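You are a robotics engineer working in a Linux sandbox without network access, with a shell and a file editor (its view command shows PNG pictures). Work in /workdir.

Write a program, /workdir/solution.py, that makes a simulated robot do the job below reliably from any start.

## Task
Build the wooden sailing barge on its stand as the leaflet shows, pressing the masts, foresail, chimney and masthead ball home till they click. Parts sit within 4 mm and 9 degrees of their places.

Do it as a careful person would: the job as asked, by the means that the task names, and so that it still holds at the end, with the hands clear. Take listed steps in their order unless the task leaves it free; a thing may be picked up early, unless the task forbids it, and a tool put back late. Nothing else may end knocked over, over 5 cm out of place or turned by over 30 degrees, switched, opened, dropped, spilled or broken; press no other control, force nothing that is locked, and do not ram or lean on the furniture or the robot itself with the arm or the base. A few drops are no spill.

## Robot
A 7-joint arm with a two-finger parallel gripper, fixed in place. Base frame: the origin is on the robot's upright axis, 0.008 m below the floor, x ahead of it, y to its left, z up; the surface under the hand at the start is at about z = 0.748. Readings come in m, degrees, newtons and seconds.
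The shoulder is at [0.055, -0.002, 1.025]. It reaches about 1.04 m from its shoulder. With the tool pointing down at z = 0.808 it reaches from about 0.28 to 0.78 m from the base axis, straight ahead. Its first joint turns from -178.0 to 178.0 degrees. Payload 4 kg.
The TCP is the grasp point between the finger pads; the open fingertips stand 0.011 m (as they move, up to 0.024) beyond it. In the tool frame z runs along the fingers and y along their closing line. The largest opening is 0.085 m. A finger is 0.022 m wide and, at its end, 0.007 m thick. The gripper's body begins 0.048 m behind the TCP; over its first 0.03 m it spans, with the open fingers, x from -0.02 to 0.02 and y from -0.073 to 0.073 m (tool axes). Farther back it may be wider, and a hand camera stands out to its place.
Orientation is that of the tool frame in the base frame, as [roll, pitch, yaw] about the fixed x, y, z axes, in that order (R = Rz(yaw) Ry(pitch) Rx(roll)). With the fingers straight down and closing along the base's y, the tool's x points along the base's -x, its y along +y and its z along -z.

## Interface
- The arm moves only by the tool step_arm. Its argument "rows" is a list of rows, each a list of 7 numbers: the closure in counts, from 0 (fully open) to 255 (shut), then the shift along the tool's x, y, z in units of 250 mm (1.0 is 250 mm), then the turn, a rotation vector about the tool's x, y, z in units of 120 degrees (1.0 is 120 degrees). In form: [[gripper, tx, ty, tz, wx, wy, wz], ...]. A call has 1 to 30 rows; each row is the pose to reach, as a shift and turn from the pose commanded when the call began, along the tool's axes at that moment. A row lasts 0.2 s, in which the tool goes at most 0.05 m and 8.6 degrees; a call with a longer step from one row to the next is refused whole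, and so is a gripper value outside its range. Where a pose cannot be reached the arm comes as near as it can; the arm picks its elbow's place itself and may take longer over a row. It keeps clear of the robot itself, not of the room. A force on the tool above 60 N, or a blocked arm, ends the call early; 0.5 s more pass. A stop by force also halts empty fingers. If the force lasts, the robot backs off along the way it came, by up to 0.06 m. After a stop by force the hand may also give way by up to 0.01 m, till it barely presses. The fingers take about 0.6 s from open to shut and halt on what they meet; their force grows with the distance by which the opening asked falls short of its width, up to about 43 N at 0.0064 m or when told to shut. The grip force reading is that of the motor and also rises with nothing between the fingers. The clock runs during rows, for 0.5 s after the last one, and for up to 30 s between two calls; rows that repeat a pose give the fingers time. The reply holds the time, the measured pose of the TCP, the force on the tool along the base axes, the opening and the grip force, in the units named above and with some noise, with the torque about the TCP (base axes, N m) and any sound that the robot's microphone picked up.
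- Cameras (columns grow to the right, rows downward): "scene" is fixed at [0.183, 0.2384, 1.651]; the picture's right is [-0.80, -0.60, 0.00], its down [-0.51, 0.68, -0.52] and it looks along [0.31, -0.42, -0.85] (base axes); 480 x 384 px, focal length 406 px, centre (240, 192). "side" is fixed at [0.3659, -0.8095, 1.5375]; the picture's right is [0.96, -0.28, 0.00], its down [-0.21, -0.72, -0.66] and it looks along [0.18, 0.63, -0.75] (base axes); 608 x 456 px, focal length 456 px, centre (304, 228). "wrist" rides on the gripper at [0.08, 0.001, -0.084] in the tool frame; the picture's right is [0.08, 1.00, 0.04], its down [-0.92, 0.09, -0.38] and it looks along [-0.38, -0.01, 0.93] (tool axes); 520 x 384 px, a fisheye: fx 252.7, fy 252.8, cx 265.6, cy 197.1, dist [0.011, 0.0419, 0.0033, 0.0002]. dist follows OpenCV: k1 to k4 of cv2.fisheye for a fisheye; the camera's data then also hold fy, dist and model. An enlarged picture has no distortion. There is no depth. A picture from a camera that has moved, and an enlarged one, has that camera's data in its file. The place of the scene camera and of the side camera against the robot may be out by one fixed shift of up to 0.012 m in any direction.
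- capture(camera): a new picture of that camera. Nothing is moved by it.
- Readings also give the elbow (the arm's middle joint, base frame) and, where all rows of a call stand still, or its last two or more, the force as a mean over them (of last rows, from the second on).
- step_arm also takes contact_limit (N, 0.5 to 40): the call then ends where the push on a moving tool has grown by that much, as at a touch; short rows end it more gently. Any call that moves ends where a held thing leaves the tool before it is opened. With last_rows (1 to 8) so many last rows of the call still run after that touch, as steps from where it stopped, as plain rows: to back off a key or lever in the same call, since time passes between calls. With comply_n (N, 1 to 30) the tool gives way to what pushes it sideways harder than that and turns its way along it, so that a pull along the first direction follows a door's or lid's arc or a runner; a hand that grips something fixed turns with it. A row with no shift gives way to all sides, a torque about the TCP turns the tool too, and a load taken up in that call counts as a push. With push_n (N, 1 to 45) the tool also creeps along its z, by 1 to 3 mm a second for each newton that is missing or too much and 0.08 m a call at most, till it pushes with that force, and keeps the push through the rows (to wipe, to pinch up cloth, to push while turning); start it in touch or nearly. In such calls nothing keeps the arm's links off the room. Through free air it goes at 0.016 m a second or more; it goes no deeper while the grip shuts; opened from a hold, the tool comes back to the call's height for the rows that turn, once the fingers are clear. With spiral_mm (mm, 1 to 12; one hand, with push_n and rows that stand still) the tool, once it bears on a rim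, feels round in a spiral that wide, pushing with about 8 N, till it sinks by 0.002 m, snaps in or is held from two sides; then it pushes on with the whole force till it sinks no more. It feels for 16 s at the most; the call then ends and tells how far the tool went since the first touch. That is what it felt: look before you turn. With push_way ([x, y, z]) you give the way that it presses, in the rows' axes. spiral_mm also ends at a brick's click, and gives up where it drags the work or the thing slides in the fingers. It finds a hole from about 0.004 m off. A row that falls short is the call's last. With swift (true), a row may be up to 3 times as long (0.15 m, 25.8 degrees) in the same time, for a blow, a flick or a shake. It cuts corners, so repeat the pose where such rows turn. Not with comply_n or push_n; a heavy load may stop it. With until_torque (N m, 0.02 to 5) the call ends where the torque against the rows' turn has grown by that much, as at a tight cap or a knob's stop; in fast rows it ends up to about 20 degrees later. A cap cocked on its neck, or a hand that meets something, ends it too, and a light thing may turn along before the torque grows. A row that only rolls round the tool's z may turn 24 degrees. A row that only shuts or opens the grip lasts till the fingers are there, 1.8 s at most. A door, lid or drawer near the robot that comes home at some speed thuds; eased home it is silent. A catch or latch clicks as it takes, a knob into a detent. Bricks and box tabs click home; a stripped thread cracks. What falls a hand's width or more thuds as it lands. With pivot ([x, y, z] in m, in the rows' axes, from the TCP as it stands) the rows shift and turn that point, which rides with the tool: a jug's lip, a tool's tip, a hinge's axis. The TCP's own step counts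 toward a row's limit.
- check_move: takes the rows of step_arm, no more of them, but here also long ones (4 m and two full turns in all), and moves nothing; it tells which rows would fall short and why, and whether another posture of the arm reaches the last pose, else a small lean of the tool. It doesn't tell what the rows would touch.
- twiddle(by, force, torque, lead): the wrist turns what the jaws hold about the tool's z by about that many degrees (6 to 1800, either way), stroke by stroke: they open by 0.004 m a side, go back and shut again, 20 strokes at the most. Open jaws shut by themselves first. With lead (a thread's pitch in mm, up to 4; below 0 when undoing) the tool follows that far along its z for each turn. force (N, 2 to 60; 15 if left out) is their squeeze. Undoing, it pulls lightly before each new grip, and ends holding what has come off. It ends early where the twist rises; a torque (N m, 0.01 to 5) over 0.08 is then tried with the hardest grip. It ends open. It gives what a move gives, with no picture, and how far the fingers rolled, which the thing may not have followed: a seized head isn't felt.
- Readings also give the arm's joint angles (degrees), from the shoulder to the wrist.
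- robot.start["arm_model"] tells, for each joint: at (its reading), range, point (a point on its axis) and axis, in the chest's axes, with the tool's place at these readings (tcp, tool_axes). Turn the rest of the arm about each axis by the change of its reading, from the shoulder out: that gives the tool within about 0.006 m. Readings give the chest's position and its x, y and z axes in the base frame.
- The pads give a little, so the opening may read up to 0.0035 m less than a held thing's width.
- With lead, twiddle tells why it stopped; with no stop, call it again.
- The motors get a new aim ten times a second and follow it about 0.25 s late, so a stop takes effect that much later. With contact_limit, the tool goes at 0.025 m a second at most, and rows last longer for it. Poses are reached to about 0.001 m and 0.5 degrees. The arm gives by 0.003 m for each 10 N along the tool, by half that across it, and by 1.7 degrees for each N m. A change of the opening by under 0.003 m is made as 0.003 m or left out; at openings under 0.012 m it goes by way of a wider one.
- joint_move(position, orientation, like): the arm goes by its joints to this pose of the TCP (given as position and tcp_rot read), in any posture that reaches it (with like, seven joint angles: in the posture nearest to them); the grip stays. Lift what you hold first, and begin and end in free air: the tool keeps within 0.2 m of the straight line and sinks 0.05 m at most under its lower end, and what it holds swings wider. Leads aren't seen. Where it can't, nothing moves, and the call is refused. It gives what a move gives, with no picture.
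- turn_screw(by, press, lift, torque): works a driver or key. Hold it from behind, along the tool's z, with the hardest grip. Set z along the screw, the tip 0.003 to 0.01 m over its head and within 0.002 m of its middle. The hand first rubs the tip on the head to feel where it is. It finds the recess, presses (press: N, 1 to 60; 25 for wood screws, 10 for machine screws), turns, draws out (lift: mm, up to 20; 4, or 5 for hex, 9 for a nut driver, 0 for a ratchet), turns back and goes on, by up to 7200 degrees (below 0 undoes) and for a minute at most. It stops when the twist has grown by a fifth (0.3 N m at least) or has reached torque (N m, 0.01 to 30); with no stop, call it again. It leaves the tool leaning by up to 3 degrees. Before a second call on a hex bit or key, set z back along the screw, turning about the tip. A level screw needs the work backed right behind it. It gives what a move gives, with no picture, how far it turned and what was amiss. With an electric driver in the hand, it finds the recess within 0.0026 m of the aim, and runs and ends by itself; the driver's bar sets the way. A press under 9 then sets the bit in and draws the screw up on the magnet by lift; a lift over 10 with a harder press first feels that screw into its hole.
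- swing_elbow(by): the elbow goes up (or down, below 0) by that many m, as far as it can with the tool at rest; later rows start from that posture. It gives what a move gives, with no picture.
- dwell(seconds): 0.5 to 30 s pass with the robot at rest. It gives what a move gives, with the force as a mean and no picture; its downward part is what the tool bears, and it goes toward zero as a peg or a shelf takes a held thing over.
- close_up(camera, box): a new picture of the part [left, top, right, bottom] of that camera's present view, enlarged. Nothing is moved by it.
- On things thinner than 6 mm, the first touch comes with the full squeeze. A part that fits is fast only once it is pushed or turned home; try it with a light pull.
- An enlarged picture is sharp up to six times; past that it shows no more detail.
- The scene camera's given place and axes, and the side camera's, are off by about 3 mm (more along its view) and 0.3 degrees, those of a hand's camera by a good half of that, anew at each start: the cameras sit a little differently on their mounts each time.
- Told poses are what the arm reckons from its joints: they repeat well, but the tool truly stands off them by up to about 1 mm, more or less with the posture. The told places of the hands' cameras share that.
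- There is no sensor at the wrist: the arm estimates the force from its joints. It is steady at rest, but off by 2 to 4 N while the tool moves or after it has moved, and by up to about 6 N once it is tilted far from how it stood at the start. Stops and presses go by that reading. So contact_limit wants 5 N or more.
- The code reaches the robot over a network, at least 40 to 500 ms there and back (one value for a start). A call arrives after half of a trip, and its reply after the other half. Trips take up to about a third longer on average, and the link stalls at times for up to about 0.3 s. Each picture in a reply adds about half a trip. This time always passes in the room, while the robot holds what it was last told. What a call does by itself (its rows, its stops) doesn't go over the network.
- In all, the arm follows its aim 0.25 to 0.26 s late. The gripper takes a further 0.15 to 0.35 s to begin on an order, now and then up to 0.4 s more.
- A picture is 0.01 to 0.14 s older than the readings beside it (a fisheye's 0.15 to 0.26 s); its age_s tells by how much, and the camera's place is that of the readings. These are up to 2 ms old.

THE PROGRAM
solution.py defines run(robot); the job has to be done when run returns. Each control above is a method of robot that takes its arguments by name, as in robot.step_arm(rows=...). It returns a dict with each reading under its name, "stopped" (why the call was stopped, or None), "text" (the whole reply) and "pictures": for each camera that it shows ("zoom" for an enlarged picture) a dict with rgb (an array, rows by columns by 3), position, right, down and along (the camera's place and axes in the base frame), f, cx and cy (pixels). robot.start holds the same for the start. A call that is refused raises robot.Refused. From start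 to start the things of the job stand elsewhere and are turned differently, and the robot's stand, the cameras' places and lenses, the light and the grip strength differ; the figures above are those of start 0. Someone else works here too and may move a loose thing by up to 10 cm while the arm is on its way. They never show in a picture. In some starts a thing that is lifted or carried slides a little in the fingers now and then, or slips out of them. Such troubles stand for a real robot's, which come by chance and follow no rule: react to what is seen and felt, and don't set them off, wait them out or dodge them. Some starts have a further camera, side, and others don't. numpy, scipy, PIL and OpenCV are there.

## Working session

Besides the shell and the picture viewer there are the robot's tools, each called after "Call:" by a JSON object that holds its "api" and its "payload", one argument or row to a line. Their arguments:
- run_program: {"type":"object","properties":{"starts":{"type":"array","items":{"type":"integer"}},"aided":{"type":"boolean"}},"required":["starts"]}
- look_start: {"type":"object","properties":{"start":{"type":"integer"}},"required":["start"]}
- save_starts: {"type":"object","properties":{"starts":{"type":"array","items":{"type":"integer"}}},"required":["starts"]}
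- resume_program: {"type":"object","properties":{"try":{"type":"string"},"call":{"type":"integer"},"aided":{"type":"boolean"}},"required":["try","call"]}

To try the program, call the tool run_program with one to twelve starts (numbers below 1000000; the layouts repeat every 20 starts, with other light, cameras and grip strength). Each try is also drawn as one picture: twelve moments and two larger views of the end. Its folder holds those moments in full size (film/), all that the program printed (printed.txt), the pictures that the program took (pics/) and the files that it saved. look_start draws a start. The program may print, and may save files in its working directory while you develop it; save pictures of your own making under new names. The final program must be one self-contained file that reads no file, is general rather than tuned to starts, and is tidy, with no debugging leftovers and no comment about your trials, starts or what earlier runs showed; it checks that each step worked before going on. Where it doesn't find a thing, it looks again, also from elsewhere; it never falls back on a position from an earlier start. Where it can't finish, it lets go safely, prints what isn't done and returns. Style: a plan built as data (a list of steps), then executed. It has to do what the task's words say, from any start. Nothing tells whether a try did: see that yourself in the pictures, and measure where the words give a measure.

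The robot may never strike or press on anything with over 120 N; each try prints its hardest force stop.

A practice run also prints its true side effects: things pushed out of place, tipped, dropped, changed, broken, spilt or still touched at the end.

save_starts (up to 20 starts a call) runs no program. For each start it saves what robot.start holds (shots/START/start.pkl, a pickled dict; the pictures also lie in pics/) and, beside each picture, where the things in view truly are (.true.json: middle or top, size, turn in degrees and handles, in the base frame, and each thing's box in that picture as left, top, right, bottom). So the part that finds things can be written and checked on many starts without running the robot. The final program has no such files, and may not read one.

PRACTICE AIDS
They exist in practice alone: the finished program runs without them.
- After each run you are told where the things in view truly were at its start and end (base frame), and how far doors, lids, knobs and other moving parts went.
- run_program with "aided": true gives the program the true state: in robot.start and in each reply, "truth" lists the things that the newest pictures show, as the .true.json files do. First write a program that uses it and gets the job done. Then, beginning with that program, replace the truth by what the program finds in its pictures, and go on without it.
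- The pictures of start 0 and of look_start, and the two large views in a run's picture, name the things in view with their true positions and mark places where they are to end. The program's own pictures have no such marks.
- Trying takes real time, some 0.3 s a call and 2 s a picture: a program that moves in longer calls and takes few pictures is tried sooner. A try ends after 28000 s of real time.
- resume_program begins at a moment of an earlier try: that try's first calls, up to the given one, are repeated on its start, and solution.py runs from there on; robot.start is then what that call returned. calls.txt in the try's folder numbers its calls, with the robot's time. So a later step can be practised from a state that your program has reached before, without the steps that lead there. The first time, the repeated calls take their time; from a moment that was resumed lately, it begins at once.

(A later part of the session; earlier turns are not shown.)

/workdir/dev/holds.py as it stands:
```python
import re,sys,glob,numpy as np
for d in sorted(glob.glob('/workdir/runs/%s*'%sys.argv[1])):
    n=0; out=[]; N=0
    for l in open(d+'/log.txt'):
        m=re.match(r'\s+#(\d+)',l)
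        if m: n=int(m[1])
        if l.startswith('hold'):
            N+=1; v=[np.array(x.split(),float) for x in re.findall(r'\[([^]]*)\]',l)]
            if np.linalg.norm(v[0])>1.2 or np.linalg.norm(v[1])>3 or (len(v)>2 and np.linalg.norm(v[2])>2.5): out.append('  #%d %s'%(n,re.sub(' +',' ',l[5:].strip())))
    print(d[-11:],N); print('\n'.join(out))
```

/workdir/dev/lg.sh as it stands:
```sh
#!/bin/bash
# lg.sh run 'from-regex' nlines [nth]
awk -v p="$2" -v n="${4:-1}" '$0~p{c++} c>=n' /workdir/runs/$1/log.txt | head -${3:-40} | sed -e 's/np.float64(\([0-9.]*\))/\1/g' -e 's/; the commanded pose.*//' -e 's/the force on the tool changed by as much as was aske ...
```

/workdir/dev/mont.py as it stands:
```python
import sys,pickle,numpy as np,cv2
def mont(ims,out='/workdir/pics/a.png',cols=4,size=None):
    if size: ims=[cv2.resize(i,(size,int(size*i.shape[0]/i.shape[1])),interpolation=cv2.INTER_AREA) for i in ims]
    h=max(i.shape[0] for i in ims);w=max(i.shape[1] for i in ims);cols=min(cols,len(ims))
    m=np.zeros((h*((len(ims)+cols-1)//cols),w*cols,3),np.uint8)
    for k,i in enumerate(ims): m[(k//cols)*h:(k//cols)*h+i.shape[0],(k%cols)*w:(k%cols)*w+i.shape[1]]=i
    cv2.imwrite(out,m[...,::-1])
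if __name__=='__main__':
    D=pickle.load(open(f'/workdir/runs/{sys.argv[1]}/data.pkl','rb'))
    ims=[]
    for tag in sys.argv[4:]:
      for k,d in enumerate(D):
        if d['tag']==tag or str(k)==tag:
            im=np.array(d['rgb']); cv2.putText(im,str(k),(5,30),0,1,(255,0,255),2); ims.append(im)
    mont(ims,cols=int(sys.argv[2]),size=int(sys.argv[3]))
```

```bash
cd /workdir && dev/lg.sh 013_start2 'STEP foresail' 60 | grep -v close_up | cut -c1-170
```

```text
STEP foresail
 #398 sa 21 t 780.50 [598.6 -200. 943. ] F [0.6,0.4,-0.2] op 85.3 j [-21,28,-1,93,4,39,-97] mF[1.11,0.35,-0.16]
recognise foresail 1 score 0.92 moved [0. 1.11 -0.86] axis 1.0 up [0.02 -0. 1. ] other 0.00 vs truth 
 #400 sa 18 t 785.90 [619.5 -230.1 943. ] F [0.6,0.3,-0.8] op 85.3 j [-35,41,-30,72,29,63,8]
 #401 sa 17 t 790.00 [633.8 -253. 857.2] F [0.7,0.9,-0.4] op 85.3 j [-38,57,-42,63,45,72,88] mF[0.84,0.01,-0.46]
recognise foresail 2 score 0.87 moved [0.04 0.04 -0.29] axis 0.0 up [0.02 -0. 1. ] other 0.00 vs truth 
take foresail cost 1.54 width 3.57 opening 15.57 polar [-24. 630. 812. -8. -4. 116.] put [-10. 587. 862. -7. -2. 102.] axis [0. 1. 0.] tip [-31. 0. 42.]
 #403 sa 3 t 792.60 [633.9 -252.9 857.5] F [0.7,1.0,-0.4] op 16.0 j [-37,57,-42,63,45,72,88] mF[0.74,0.94,-0.39]
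 #404 sa 3 t 793.90 [633.8 -254.4 841.5] F [0.6,-1.0,-1.0] op 16.0 j [-38,58,-42,64,47,71,86] mF[0.67,-1.58,-1.39]
 #405 sa 12 cl6 t 796.90 [634.2 -259.2 812.1] F [1.5,-0.8,0.0] op 16.0 j [-38,60,-41,65,48,68,86] mF[1.65,-0.51,-0.14]
 #406 sa 3 t 798.80 [634.2 -259.3 812.3] F [1.5,-1.0,0.3] op 3.6 j [-38,60,-41,65,48,68,86] mF[1.55,-0.87,0.1]
 #407 sa 5 t 800.50 [633.6 -258.9 843.9] F [0.8,0.2,-1.2] op 3.6 j [-38,58,-42,64,46,71,88] mF[0.33,-0.98,-1.58]
hold foresail 0.91 0.91 slid [-0.22 -0.24 -0.14] turned [0.28 0.94 0.06] vs truth 
 #409 swing_elbow 0 {'by': 0.3} t 802.90 [634.1 -258.7 844.1] F [2.9,-1.4,-0.7] op 3.6 j [-25,52,-10,64,18,62,103] out of reach,approached as far as the arm can: row 1
 #410 sa 9 t 805.40 [638.2 -104.7 897.5] F [0.7,0.2,-1.2] op 3.6 j [-11,44,-9,70,16,66,90] mF[0.96,0.06,-1.18]
hold foresail 0.93 0.93 slid [0.03 -0.05 0.04] turned [0.35 1.57 0. ] vs truth 
host hull [0.92 0.9 0.9 ] [0.97 1.55 -0. ] boat [-0.28 -0.09 0. ]
line_up [-0.62 0.24 11.12] 1.98
 #413 sa 3 cl8 t 807.70 [639.3 -102.5 884.5] F [3.0,-2.1,0.5] op 3.6 j [-9,44,-8,72,17,64,88] mF[2.45,-1.38,0.37]
hold foresail 0.89 0.89 slid [-0.01 0.04 -0. ] turned [0.24 1.08 -0.06] vs truth 
host hull [0.96 0.93 0.93] [-0.03 -0.3 -0. ] boat [0.02 -0.13 0. ]
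line_up [0.31 1.88 -1.09] 1.38
 #415 sa 3 cl8 t 809.40 [638.8 -102.3 885.1] F [1.7,-0.3,-0.6] op 3.6 j [-8,44,-7,72,18,63,86] mF[1.07,-0.36,-0.88]
hold foresail 0.89 0.89 slid [0.23 0.14 0.17] turned [0.13 0.75 -0.32] vs truth 
host hull [0.99 0.97 0.97] [0.26 0.01 -0. ] boat [0.02 0.14 -0. ]
line_up [0.45 1.08 -0.53] 0.86
 #417 sa 11 cl6 t 811.70 [638.3 -102.1 876.1] F [0.0,-2.4,2.1] op 3.6 j [-8,45,-7,73,18,61,86] stopped in row 6: touch
 #418 sa 8 cl9 t 813.30 [638.5 -101.6 875.8] F [1.7,-0.2,0.9] op 3.6 j [-7,45,-6,73,19,62,85] stopped in row 4: touch
 #419 sa 8 cl12 t 815.00 [639.3 -103.4 875.8] F [0.3,-3.1,-0.4] op 3.6 j [-8,45,-7,73,19,62,86] stopped in row 5: touch
insert foresail off [0.59 -1.15 13.86]
 #420 sa 4 t 816.40 [638.6 -102.6 891.1] F [2.2,-0.2,-3.0] op 3.6 j [-8,44,-7,72,18,64,86] mF[2.03,-0.08,-2.97]
 #421 sa 5 t 818.20 [638.4 -102.6 895.7] F [1.6,-1.6,-2.3] op 3.6 j [-8,43,-7,72,18,64,86] mF[3.66,-0.26,-1.47]
hold foresail 0.86 0.86 slid [0.13 0.03 0.09] turned [-0.05 0.89 -0.03] vs truth 
host hull [1. 0.97 0.97] [0.04 -0.49 0. ] boat [0.51 0.17 -0. ]
line_up [0.1 1.48 10.17] 1.15
 #423 sa 3 cl8 t 820.10 [638.6 -101.8 886.3] F [0.6,-0.1,0.6] op 3.6 j [-7,44,-6,73,19,63,85] mF[0.69,-0.37,0.55]
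hold foresail 0.88 0.88 slid [0.02 0.03 0.02] turned [0.12 0.21 -0.05] vs truth 
host hull [0.96 0.93 0.93] [-0.25 0.78 -0. ] boat [-0.29 -0.06 -0. ]
line_up [0.45 0.66 0.86] 0.31
 #426 sa 11 cl6 t 822.90 [639.1 -101.9 874.8] F [0.7,-1.2,-0.7] op 3.6 j [-6,45,-6,74,20,61,84] stopped in row 7: touch
 #427 sa 7 cl9 t 824.40 [639.2 -101.8 875. ] F [1.6,0.1,-0.2] op 3.6 j [-7,45,-6,73,19,62,84] stopped in row 4: touch
 #428 sa 7 cl12 t 826.00 [639.5 -101.5 874.9] F [0.7,0.3,1.1] op 3.6 j [-7,45,-6,74,20,61,84] stopped in row 4: touch
insert foresail off [1.08 0.23 12.89]
 #429 sa 5 t 827.70 [639.3 -102.8 891. ] F [2.4,2.1,-2.1] op 3.6 j [-7,44,-7,72,19,63,85] mF[2.34,1.68,-2.16]
 #430 sa 5 t 829.40 [638.4 -101.8 897.1] F [1.8,-1.9,-0.4] op 3.6 j [-7,43,-7,72,19,64,86] mF[1.75,-1.88,-0.4]
hold foresail 0.83 0.83 slid [0.26 -0.03 0.18] turned [-0.21 1.5 -0.04] vs truth 
host hull [0.93 0.91 0.91] [0.3 -0.7 -0. ] boat [0.44 0.23 -0. ]
line_up [0.37 2.55 11. ] 1.79
 #432 sa 3 cl8 t 831.40 [638.1 -101.7 884.5] F [1.5,-0.4,0.5] op 3.6 j [-5,44,-6,73,21,62,83] mF[1.12,-0.57,-0.14]
```

```bash
cd /workdir && python3 dev/holds.py 013 2>&1 | tail -40; grep -h -B3 'slipped' runs/013_start*/log.txt | cut -c1-200 | grep -v close_up
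```

```text
/013_start0 48
  #186 starboard leeboard 0.71 0.77 slid [ 1.31 0.09 -3.06] turned [ 0.28 -2.32 0.03] vs truth [0.4 1.4 4.5]
  #268 short hatch cover 0.78 0.92 slid [-0.82 -0.04 1.69] turned [-0.07 0.66 0.04] vs truth [-1.2 1.1 -0.5]
013_start10 44
  #250 short hatch cover 0.63 0.80 slid [-1.91 -0.16 1.68] turned [-0.07 -0.21 -0.05] vs truth [-1.2 -0.7 -2. ]
  #252 short hatch cover 0.85 0.85 slid [-0.04 0.02 -0.04] turned [-0.07 0.18 0.11] vs truth [ 0.7 -1.9 -1.8]
  #254 short hatch cover 0.86 0.86 slid [ 0.02 -0.02 -0. ] turned [ 0.01 -0.15 0. ] vs truth [-0.1 -2. -1.9]
  #486 foresail 0.77 0.83 slid [ 1.17 -0.24 -0.51] turned [ 0.18 -1.19 0.09] vs truth
013_start11 39
  #205 short hatch cover 0.66 0.87 slid [-1.84 -0.44 2.05] turned [-0.12 0.89 0.08] vs truth [ 1.3 1.8 -0.9]
  #209 short hatch cover 0.87 0.87 slid [0.07 0.01 0.07] turned [ 0.04 -1.18 0.04] vs truth [ 0.5 -2.3 -1.3]
  #212 short hatch cover 0.87 0.87 slid [-0.07 -0.02 -0.03] turned [0. 0.31 0.08] vs truth [ 0.1 -2.2 -1.3]
013_start13 36
  #146 starboard leeboard 0.71 0.81 slid [-0.59 -0.11 1.13] turned [-0.97 0.33 0.46] vs truth [-0.8 -1.3 -0.7]
  #274 starboard leeboard 0.63 0.91 slid [2.26 0.2 3.12] turned [-1. -8.37 -0.11] vs truth [-0.2 0.9 0.5]
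/013_start2 49
  #157 short hatch cover 0.66 0.83 slid [-2.26 -0.01 1.96] turned [-0.02 -1.88 -0.09] vs truth [-1.1 -1.6 -1.8]
  #159 short hatch cover 0.87 0.87 slid [-0.02 -0.08 -0.03] turned [-0.04 0.78 -0.09] vs truth [ 0.1 -2.5 -2.3]
  #161 short hatch cover 0.85 0.85 slid [ 0.02 0.01 -0. ] turned [-0.03 0.23 -0.02] vs truth [ 0.8 -1.9 -1.8]
/013_start6 45
  #126 starboard leeboard 0.80 0.84 slid [-0.98 -0.11 1.08] turned [-0.28 1.52 0.04] vs truth [-0.2 0.1 -2.3]
/013_start8 42
  #299 short hatch cover 0.72 0.88 slid [-1.89 -0.06 2.14] turned [0.03 0.75 0.07] vs truth [-0.5 1.5 -1.6]
  #302 short hatch cover 0.82 0.82 slid [ 0.01 -0.06 0.01] turned [ 0.09 0.11 -0.05] vs truth [ 0.4 -3.4 -1.7]
  #304 short hatch cover 0.81 0.81 slid [-0.02 -0. -0.01] turned [ 0.02 -0.07 -0.01] vs truth [ 0.2 -3.5 -1.4]
/013_start9 51
  #331 chimney 0.65 0.70 slid [-1.59 0.04 1.68] turned [ 0.14 -1.22 -0.27] vs truth [ 0.9 -2.3 0.9]
  #333 chimney 0.72 0.76 slid [-0.03 0.06 -0.02] turned [ 0.04 0.14 -0.1 ] vs truth [ 0.5 -2.5 0.6]
  #344 chimney 0.58 0.62 slid [ 0.32 -0.04 0.24] turned [ 0.07 0.4 -0.09] vs truth [ 1.1 -3. 0.6]
  #346 chimney 0.59 0.66 slid [-1.25 0.01 -0.57] turned [ 0.1 -1.87 -0.15] vs truth [ 1.1 -3.9 2.1]
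  #348 chimney 0.66 0.70 slid [0.01 0.01 0.01] turned [ 0.1 -0.19 -0.15] vs truth [ 0.9 -3.8 2.1]
  #147 step_arm 13 {'contact_limit': 6} t 372.80 [ 527.2 -178.4  790.4] F [1.5, -1.1, 0.3] op 36.4 j [-17, 43, 20, 101, -43, 43, -70] mean force: [1.48, -1.17, 0.27]
  #148 step_arm 3  t 374.80 [ 527.2 -178.4  790.4] F [1.5, -1.2, 0.4] op 24.8 j [-17, 43, 20, 101, -43, 43, -70] mean force: [1.46, -1.16, 0.34]
  #149 step_arm 5  t 376.60 [ 526.5 -178.6  821.9] F [1.6, -0.5, 0.8] op 0.0 j [-15, 40, 22, 100, -40, 46, -73] mean force: [1.47, -0.63, 1.07] stopped in row 5: the held thing left the tool; the comm
TROUBLE port leeboard it slipped out of the fingers
--
hold deck cabin 0.97 0.97 slid [0.46 0.01 0.3 ] turned [-0.08 -0.01  0.09] vs truth [-0.7  0.2  0.1]
  #314 step_arm 12  t 740.30 [577.9 -40.9 870.8] F [1.3, -0.6, 0.6] op 34.0 j [7, 39, 19, 86, -14, 58, -33] stopped in row 4: the held thing left the tool; the commanded pose is now the measured one
  #315 step_arm 6  t 742.40 [577.8 -40.7 951.3] F [1.8, -0.6, 0.2] op 0.0 j [7, 34, 20, 80, -12, 69, -34] mean force: [1.72, -0.61, 0.52]
TROUBLE deck cabin it slipped out of the fingers
--
  #397 swing_elbow 0 {'by': 0.3} t 909.60 [ 376.6 -184.1  809.4] F [1.9, -0.4, 0.0] op 19.2 j [-12, 31, 25, 121, -24, 33, -61] out of reach, approached as far as the arm can: row 1
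  #398 step_arm 17  t 914.00 [ 527.4 -201.7  882.2] F [0.7, -1.3, 0.5] op 19.2 j [-22, 36, 3, 87, -2, 57, 15]
  #399 step_arm 17  t 916.40 [ 608.  -196.7  883.3] F [0.9, -1.8, 0.1] op 0.0 j [-25, 46, -11, 69, 9, 66, 60] heard: thud stopped in row 8: the held thing left the tool; the commanded pose is now the 
TROUBLE barrel it slipped out of the fingers
--
hold starboard leeboard 0.71 0.81 slid [-0.59 -0.11  1.13] turned [-0.97  0.33  0.46] vs truth [-0.8 -1.3 -0.7]
  #147 step_arm 21  t 291.50 [577.7 399.2 864. ] F [-1.2, -0.6, -0.7] op 0.0 j [36, 60, -20, 46, 27, 80, -58] heard: thud stopped in row 8: the held thing left the tool; the commanded pose is now the 
TROUBLE starboard leeboard it slipped out of the fingers
```

```bash
cd /workdir && cat src/c_vision.py dev/rec.py; ls runs/013_start2 runs/013_start2/film
```

```text
# ---------------------------------------------------------------- pictures and edge fitting

Match = namedtuple("Match", "index normal offset strength rising miss")


def camera_pose(picture):
    axes = np.array([picture["right"], picture["down"], picture["along"]], float).T
    return pose(np.array(picture["position"]) * 1000, Rotation.from_matrix(axes).as_matrix())


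class View:
    """An undistorted picture, with the camera's pose and the tool's pose when it was taken."""

    def __init__(self, picture, tool, mount=np.eye(4)):
        self.told, self.tool = camera_pose(picture), tool
        self.remount(mount)
        self.f = picture["f"]
        self.centre = np.array([picture["cx"], picture["cy"]]) - 0.5
        self.rgb = np.asarray(picture["rgb"])
        self.size = np.array(self.rgb.shape[1::-1])
        self.smooth = cv2.GaussianBlur(self.rgb.astype(np.float32), (0, 0), 1.0)
        self.covered = np.zeros(self.rgb.shape[:2], np.uint8)

    def remount(self, mount):
        """Corrects the camera's told pose by a small motion in the tool's frame."""
        self.camera = self.tool @ mount @ inverse(self.tool) @ self.told
        self.eye = self.camera[:3, 3]

    def project(self, points):
        local = (points - self.eye) @ self.camera[:3, :3]
        return local[..., :2] / np.maximum(local[..., 2:], 5.0) * self.f + self.centre

    def rays(self, pixels):
        flat = (np.asarray(pixels, float) - self.centre) / self.f
        return unit(np.concatenate([flat, np.ones_like(flat[..., :1])], -1) @ self.camera[:3, :3].T)

    def on_level(self, pixels, z):
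        rays = self.rays(pixels)
        return self.eye + rays * (z - self.eye[2]) / np.minimum(rays[..., 2:], -0.02)

    def zoom_at(self, point):
        """Pixels per millimetre at a point."""
        return self.f / max((point - self.eye) @ self.camera[:3, 2], 5.0)

    def shows(self, pixels, border=4):
        inside = ((pixels > border) & (pixels < self.size - 1 - border)).all(-1)
        return inside & (self.pick(self.covered, pixels) == 0)

    def pick(self, image, pixels):
        at = np.clip(np.rint(pixels).astype(int), 0, self.size - 1)
        return image[at[..., 1], at[..., 0]]

    def paint(self, mask, solids, grow=0):
        for corners in solids:
            outline = cv2.convexHull(np.rint(self.project(corners)).astype(np.int32))
            cv2.fillConvexPoly(mask, outline, 1)
            if grow:
                cv2.polylines(mask, [outline], True, 1, 2 * int(grow) + 1)
        return mask


def in_sight(points, view, blockers):
    """Which points lie in the picture, and behind none of the blockers (pairs of shape and pose)."""
    keep = view.shows(view.project(points))
    sight = unit(points - view.eye)
    for other, at in blockers:
        offset = apply(at, other.middle) - view.eye
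        test = keep & (offset @ offset - (sight @ offset) ** 2 < other.radius ** 2)
        if test.any():
            keep[test] = ~other.hides(apply(inverse(at), points[test]), apply(inverse(at), view.eye))
    return keep


def match_edges(shape, T, view, reach, most=400, blockers=()):
    """Looks across each visible model edge, up to reach mm, for the likeliest edge in the picture."""
    index = shape.visible_dots(apply(inverse(T), view.eye), most)
    points = apply(T, shape.dots[index])
    keep = in_sight(points, view, blockers)
    index, points = index[keep], points[keep]
    if len(index) < 5:
        return None
    pixels = view.project(points)
    along = unit(view.project(points + 0.1 * shape.tangents[index] @ T[:3, :3].T) - pixels)
    normal = along[:, ::-1] * (1, -1)
    span = int(np.clip(reach * view.zoom_at(points.mean(0)), 3, 40))
    steps = np.arange(-span - 2, span + 3)
    grid = (pixels[:, None, None] + steps[:, None] * normal[:, None, None]
            + np.array([-2, 0, 2])[:, None, None] * along[:, None, None]).astype(np.float32)
    strips = cv2.remap(view.smooth, grid.reshape(len(index), -1, 2), None, cv2.INTER_LINEAR,
                       borderMode=cv2.BORDER_REPLICATE).reshape(len(index), 3, -1, 3)
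    profile = strips.mean(1)
    change = (profile[:, 2:] - profile[:, :-2]) / 2
    across = np.linalg.norm(change, axis=2)
    aslant = np.linalg.norm(strips[:, 2, 2:-2] - strips[:, 0, 2:-2], axis=2) / 4
    middle = across[:, 1:-1]
    peak = (middle >= across[:, :-2]) & (middle >= across[:, 2:]) & (aslant < 0.45 * middle + 0.3)
    merit = np.where(peak, middle / (middle + 6.0), 0) * np.exp(-0.8 * (steps[2:-2] / span) ** 2)
    rows, best = np.arange(len(index)), merit.argmax(1)
    before, top, after = (across[rows, best + k] for k in range(3))
    miss = best - span + np.clip((before - after) / (2 * (before - 2 * top + after) - 1e-6), -0.5, 0.5)
    strength = np.where(peak[rows, best] & view.shows(pixels + miss[:, None] * normal), top, 0)
    return Match(index, normal, (pixels * normal).sum(1) + miss, strength,
                 np.sign(change[rows, best].sum(1)), miss)


def edge_errors(shape, T, view, match):
    """The matched dots, their distances from their picture edges, and how those grow as the dots move."""
    points = apply(T, shape.dots[match.index])
    local = (points - view.eye) @ view.camera[:3, :3]
    flat = local[:, :2] / local[:, 2:]
    error = ((flat * view.f + view.centre) * match.normal).sum(1) - match.offset
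    slope = np.c_[match.normal, -(flat * match.normal).sum(1)] * view.f / local[:, 2:]
    return points, error, slope @ view.camera[:3, :3].T


def edge_weights(match, error, tolerance):
    return match.strength ** 2 / (match.strength ** 2 + 6.0) / (1 + (error / tolerance) ** 2) ** 2


def trust(shift, tilt, axes=np.eye(3)):
    """How firmly a pose is known beforehand: spreads in mm and degrees along and about the given axes."""
    weight = np.zeros((6, 6))
    weight[:3, :3] = axes / np.square(np.broadcast_to(shift, 3)) @ axes.T
    weight[3:, 3:] = axes / np.square(np.radians(np.broadcast_to(tilt, 3))) @ axes.T
    return weight


def fit_pose(shape, T, views, prior, reaches=(3.0, 1.5, 0.8), anchor=None, pivot=None, most=300, blockers=()):
    """Moves a shape till its edges lie on those of the pictures; the prior ties it to the anchor pose."""
    anchor = T if anchor is None else anchor
    pivot = shape.middle if pivot is None else pivot
    for reach in reaches:
        matches = [(view, match_edges(shape, T, view, reach, most, blockers)) for view in views]
        for narrowing in (1.0, 0.6, 0.35):
            centre = apply(T, pivot)
            away = np.r_[centre - apply(anchor, pivot), cv2.Rodrigues(T[:3, :3] @ anchor[:3, :3].T)[0].ravel()]
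            matrix, pull = prior.copy(), prior @ away
            for view, match in matches:
                if match is not None:
                    points, error, slope = edge_errors(shape, T, view, match)
                    tolerance = max(1.2, reach * narrowing * view.zoom_at(centre))
                    weight = edge_weights(match, error, tolerance) * min(1, 60 / len(error)) / tolerance
                    rows = np.c_[slope, np.cross(points - centre, slope)]
                    matrix += rows.T * weight @ rows
                    pull += rows.T @ (weight * error)
            step = -np.linalg.solve(matrix, pull)
            T = shifted(turned_about(T, centre, cv2.Rodrigues(step[3:])[0]), step[:3])
    return T


def edge_support(shape, T, views, blockers=()):
    """The share of a shape's visible edges that the pictures bear out."""
    found = []
    for view in views:
        match = match_edges(shape, T, view, 0.6, 300, blockers)
        if match is not None:
            tolerance = max(1.3, 0.45 * view.zoom_at(apply(T, shape.middle)))
            found.append(match.strength ** 2 / (match.strength ** 2 + 3.0) * np.exp(-(match.miss / tolerance) ** 4))
    return float(np.concatenate(found).mean()) if found else 0.0


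class EdgeChart:
    """For each of twelve directions, how near every pixel is to a picture edge that runs that way."""

    def __init__(self, view, spread):
        self.view = view
        across, down = (cv2.Sobel(view.smooth, cv2.CV_32F, *order) for order in ((1, 0), (0, 1)))
        edges = cv2.Canny(np.int16(across), np.int16(down), 18, 40, L2gradient=True) > 0
        heading = np.arctan2(2 * (across * down).sum(2), (across ** 2 - down ** 2).sum(2)) / (2 * np.pi) * 12
        self.nearness = np.array([
            np.exp(-(cv2.distanceTransform(np.uint8(~(edges & (abs((heading - k + 6) % 12 - 6) < 1.3))),
                                           cv2.DIST_L2, 3).clip(0, 5 * spread) / spread) ** 2) for k in range(12)])
        self.nearness[:, view.covered > 0] = 0.3
        self.nearness = np.uint8(self.nearness * 255)

    def best_shift(self, shape, T, shifts, most=90):
        """The score and pose of the shift that brings a shape's edges nearest to the picture's."""
        view = self.view
        index = shape.visible_dots(apply(inverse(T), view.eye), most)
        points = apply(T, shape.dots[index])
        pixels = view.project(points)
        along = view.project(points + 0.1 * shape.tangents[index] @ T[:3, :3].T) - pixels
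        heading = np.rint(np.arctan2(along[:, 0], -along[:, 1]) / np.pi * 12).astype(int) % 12
        middle = points.mean(0)
        cells, offsets = (np.rint(p).astype(int) @ (1, view.size[0])
                          for p in (pixels, view.project(middle + shifts) - view.project(middle)))
        scores = self.nearness.take((cells + heading * view.size.prod())[:, None] + offsets, mode="clip").mean(0) / 255
        return scores.max(), shifted(T, shifts[scores.argmax()])




# ---------------------------------------------------------------- DEV: recorder
import pickle as _pk, time as _time, traceback as _tb
_LOG = []
def LOG(*a):
    if not _LOG: _LOG.append(open('log.txt', 'w'))
    with np.printoptions(precision=2, suppress=True, linewidth=200):
        print(*[('%.2f' % x if isinstance(x, (float, np.floating)) else x) for x in a], file=_LOG[0], flush=True)
_TN = {'port leeboard': 'leeboard', 'starboard leeboard': 'leeboard', 'barrel': 'toy barrel', 'chimney': 'stove chimney'}
_DEV = {}
def TRUTH(p):
    t = _DEV.get('truth') or []
    t = t['things'] if isinstance(t, dict) else t
    c = [np.array(x['centre']) * 1000 for x in t if x['name'] == _TN.get(p.name, p.name)]
    return min((p.middle() - x for x in c), key=np.linalg.norm).round(1) if c else ''
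def SHOW(tag, views, p):
    b = _DEV['b'].bench
    _pk.dump((tag, _DEV['rec'].n, [v.n for v in views], p.name, p.pose, p.score, [(q.name, q.pose, q.seated) for q in b.parts]), _DEV['show']); _DEV['show'].flush()
def DEVINIT(b):
    _DEV.update(b=b, show=open('show.pkl', 'wb'))
    _pk.dump((b.bench.hull.pose, b.bench.scale, b.mount), open('cal.pkl', 'wb'))
    LOG('hull', b.bench.hull.pose[:3, 3], 'scale %.4f' % b.bench.scale, 'mount', b.mount[:3, 3])
_zoom = Hand.zoom
def _z(self, *a):
    v = _zoom(self, *a); v.n = _DEV['rec'].n; return v
Hand.zoom = _z
class Rec:
    def __init__(s, robot):
        s._r = robot; s.start = robot.start; s.Refused = robot.Refused; s.n = 0; _DEV['rec'] = s
        s.f = open('rec.pkl', 'wb'); s.dump('start', {}, robot.start)
    def dump(s, name, kw, r):
        r = dict(r)
        if 'pictures' in r:
            r['pictures'] = {k: dict(v, rgb=cv2.imencode('.png', np.asarray(v['rgb']), [cv2.IMWRITE_PNG_COMPRESSION, 1])[1]) for k, v in r['pictures'].items()}
        _pk.dump((name, kw, r), s.f); s.f.flush()
    def __getattr__(s, name):
        def call(**kw):
            try: r = getattr(s._r, name)(**kw)
            except s.Refused as e:
                LOG('REFUSED', name, e); raise
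            s.n += 1; s.dump(name, kw, r)
            if r.get('truth'): _DEV['truth'] = r['truth']
            extra = [l for l in r['text'].split('\n') if l.split(':')[0] not in ('t', 'position', 'tcp_rot', 'force', 'torque', 'opening', 'gripper_force', 'joint angles', 'elbow', 'chest position', 'chest axes', "joints allow a turn about the tool's z of")]
            if 'position' in r: LOG('  #%d' % s.n, name, len(kw.get('rows', ())), {k: v for k, v in kw.items() if k not in ('rows', 'like', 'position', 'orientation', 'push_way')} or '', 't', r['t'], np.array(r['position']) * 1000, 'F', r['force'], 'op %.1f' % (r['opening'] * 1000), 'j', [round(j) for j in r['joint angles']], *extra)
            else: LOG('  #%d' % s.n, name)
            return r
        return call
_run = run
def run(robot):
    t = _time.time(); c = _time.process_time(); rec = Rec(robot)
    try: _run(rec)
    except Exception: print(_tb.format_exc()[-900:]); LOG(_tb.format_exc())
    print('calls', rec.n, 'real %.0f cpu %.0f' % (_time.time() - t, _time.process_time() - c))
runs/013_start2:
cal.pkl
calls.txt
film
film.png
log.txt
pics
printed.txt
rec.pkl
show.pkl
solution.py

runs/013_start2/film:
00_0s.png
01_36s.png
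02_74s.png
03_130s.png
04_186s.png
05_262s.png
06_371s.png
07_521s.png
08_679s.png
09_837s.png
10_987s.png
11_1159s.png
```

```bash
cd /workdir && cat dev/show.py dev/lib.py; python3 dev/show.py 013_start2 402 445 4 380; dev/lg.sh 013_start2 '#432 ' 24 | grep -v close_up | cut -c1-150
```

```text
# show.py run from to [cols] [size]  : overlays of SHOW records with call numbers in range
exec(open('/workdir/dev/lib.py').read())
d='/workdir/runs/'+sys.argv[1]; T,k,m=pickle.load(open(d+'/cal.pkl','rb')); b=Bench(T,k); rec=loadrec(d)
S=[]; f=open(d+'/show.pkl','rb')
while True:
    try: S.append(pickle.load(f))
    except Exception: break
a,e=int(sys.argv[2]),int(sys.argv[3]); V=recviews(rec,m,range(a,e+1)); ims=[]
for n,v in V.items():
    im=v.rgb.copy(); t=str(n)
    for tag,no,vs,name,P,score,parts in S:
        if vs[0]==n: draw(b.shapes[name],P,v,im,most=300,r=14); t+=' %s %.2f'%(tag[:5],score)
    cv2.putText(im,t,(4,26),0,.9,(0,0,0),5); cv2.putText(im,t,(4,26),0,.9,(255,255,255),2); ims.append(im)
mont(ims,cols=int(sys.argv[4]) if len(sys.argv)>4 else 4,size=int(sys.argv[5]) if len(sys.argv)>5 else 330)
import glob,pickle,json,sys,os,time
os.environ['OPENBLAS_NUM_THREADS']='1'
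for _f in sorted(glob.glob('/workdir/src/*.py')): exec(compile(open(_f).read(),_f,'exec'))
sys.path.insert(0,'/workdir/dev')
from mont import mont
np.set_printoptions(precision=2,suppress=True,linewidth=200)
def draw(shape,T,v,im=None,col=(255,0,255),most=900,r=10):
    im=v.rgb.copy() if im is None else im
    i=shape.visible_dots(apply(inverse(T),v.eye),most)
    for u in v.project(apply(T,shape.dots[i])): cv2.circle(im,tuple(int(x) for x in np.rint(np.clip(u,-1e4,1e4)*16)),r,col,-1,cv2.LINE_AA,4)
    return im
def loadrec(folder):
    out=[]; f=open(folder+'/rec.pkl','rb')
    while True:
        try: out.append(pickle.load(f))
        except Exception: return out
def pic(p): return dict(p,rgb=cv2.imdecode(p['rgb'],1)) if p['rgb'].ndim<3 else p
def toolof(r): return pose(np.array(r['position'])*1000,Rotation.from_euler('xyz',r['tcp_rot'],degrees=True).as_matrix())
def recviews(rec,mount=np.eye(4),which=None):
    V={}; c0=inverse(toolof(rec[0][2]))@camera_pose(rec[0][2]['pictures']['wrist'])
    for n,(name,kw,r) in enumerate(rec):
        if 'position' in r: tool=toolof(r); op=r['opening']*1000
        if name=='close_up' and (which is None or n in which):
            tool=camera_pose(r['pictures']['zoom'])@inverse(c0); v=V[n]=View(pic(r['pictures']['zoom']),tool,mount); v.truth=r.get('truth'); v.n=n
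            v.paint(v.covered,apply(tool,box_corners(finger_boxes(op))),1+v.f/200)
    return V
TN={'port leeboard':'leeboard','starboard leeboard':'leeboard','barrel':'toy barrel','chimney':'stove chimney'}
def things(t): return t['things'] if isinstance(t,dict) else (t or [])
def versus(p,truth):
    c=[np.array(t['centre'])*1000 for t in truth if t['name']==TN.get(p.name,p.name)]
    return min((p.middle()-x for x in c),key=np.linalg.norm) if c else None
def crop(v,shape,T,size=240,half=None,text=''):
    c=apply(T,shape.middle); half=(half or shape.radius*1.3+5)*v.zoom_at(c); u=v.project(c); k=size/2/half
    M=np.array([[k,0,size/2-k*u[0]],[0,k,size/2-k*u[1]]]); im=cv2.warpAffine(v.rgb,M,(size,size),flags=cv2.INTER_CUBIC)
    i=shape.visible_dots(apply(inverse(T),v.eye),250)
    for q in v.project(apply(T,shape.dots[i])): cv2.circle(im,tuple(int(x) for x in np.rint((M[:,:2]@q+M[:,2])*16)),10,(255,0,255),-1,cv2.LINE_AA,4)
    cv2.putText(im,text,(2,14),0,.45,(0,0,0),3); cv2.putText(im,text,(2,14),0,.45,(255,255,255),1)
    return im
def LOG(*a): print(*[('%.2f'%x if isinstance(x,(float,np.floating)) else x) for x in a])
def SHOW(*a): pass
def TRUTH(p): return None
def fakehand(rec,b,m):
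    st=dict(rec[0][2]); st['pictures']={k:pic(v) for k,v in st['pictures'].items()}
    h=Hand(type('R',(),dict(start=st))); h.bench=b; h.mount=m; return h
 #432 sa 3 cl8 t 831.40 [638.1 -101.7 884.5] F [1.5,-0.4,0.5] op 3.6 j [-5,44,-6,73,21,62,83] mF[1.12,-0.57,-0.14]
hold foresail 0.92 0.92 slid [-0.07 0.06 -0.05] turned [0.31 -0.45 -0.01] vs truth 
host hull [1. 0.97 0.97] [0.24 0.04 -0. ] boat [0.41 0.47 -0. ]
line_up [-0.51 -0.25 -0.38] 0.60
 #434 sa 11 cl6 t 833.90 [638.8 -101. 873.9] F [2.0,2.0,1.3] op 3.6 j [-5,45,-5,74,21,61,82] stopped in row 7: touch
 #435 sa 7 cl9 t 835.40 [638.7 -101.7 874.2] F [0.8,-0.3,-0.5] op 3.6 j [-6,45,-6,74,21,61,82] stopped in row 4: touch
 #436 sa 7 cl12 t 836.90 [638.9 -101.6 874.4] F [0.7,0.6,-1.5] op 3.6 j [-6,45,-6,74,21,61,84] stopped in row 4: touch
 #437 sa 5 {'push_n': 9,'spiral_mm': 3} t 854.20 [639.9 -101.2 874. ] F [-2.6,2.6,8.5] op 3.6 j [-6,46,-6,72,20,62,82] mF[0.64,0.6,6.99] the tool went
 #438 sa 8 {'push_n': 4} t 856.50 [639.6 -101.3 874. ] F [0.2,3.6,4.2] op 3.6 j [-6,45,-6,73,20,62,82] mF[0.07,3.45,4.33]
 #439 sa 7 cl6 t 857.80 [639.6 -102. 874.2] F [0.9,-0.2,-1.3] op 3.6 j [-6,45,-6,73,20,62,82] stopped in row 3: touch
 #440 sa 7 cl9 t 859.20 [640.6 -102. 874.3] F [-0.8,1.3,0.3] op 3.6 j [-6,45,-6,73,20,62,82] stopped in row 3: touch
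 #441 sa 7 cl12 t 860.80 [640.7 -102.1 874. ] F [1.3,1.2,1.1] op 3.6 j [-6,45,-6,73,21,62,81] stopped in row 5: touch
insert foresail off [1.8 0.12 11.9 ]
 #442 sa 5 t 862.50 [641. -102.4 890.7] F [1.3,-0.4,-1.8] op 3.6 j [-6,44,-6,71,20,64,82] mF[1.09,0.18,-1.77]
TROUBLE foresail it does not go onto its seat
 #443 sa 9 t 865.00 [634. -258.7 850.6] F [1.3,0.3,-1.1] op 3.6 j [-22,50,-7,69,21,58,98] mF[1.68,0.15,-1.6]
 #444 sa 16 cl6 t 867.70 [634.6 -258.4 831. ] F [1.2,-0.8,-0.7] op 3.6 j [-22,51,-7,70,22,55,97] stopped in row 10: touch
 #445 sa 9 cl9 t 869.20 [634.5 -258. 831. ] F [1.1,0.5,0.1] op 3.6 j [-22,51,-7,70,22,55,97] stopped in row 4: touch
 #446 sa 9 cl12 t 870.90 [634.4 -258.9 830.8] F [1.0,-0.5,0.1] op 3.6 j [-21,51,-6,70,22,55,96] stopped in row 5: touch
 #447 sa 5 {'push_n': 9,'spiral_mm': 3} t 888.20 [635.8 -258.9 830.6] F [-1.8,1.6,5.1] op 3.6 j [-21,51,-7,70,23,56,97] mF[0.25,0.57,7.19] the tool we
 #448 sa 8 {'push_n': 4} t 890.50 [635.3 -259.2 830.4] F [-2.1,0.3,4.4] op 3.6 j [-21,51,-7,70,23,55,98] mF[-2.15,0.38,4.84]
 #449 sa 9 cl6 t 891.80 [635.4 -258.9 830.5] F [1.2,0.7,-1.1] op 3.6 j [-22,51,-7,70,23,56,98] stopped in row 3: touch
 #450 sa 9 cl9 t 893.20 [635.7 -258.6 830.9] F [2.4,-0.3,0.5] op 3.6 j [-22,51,-7,70,23,55,98] stopped in row 4: touch
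```

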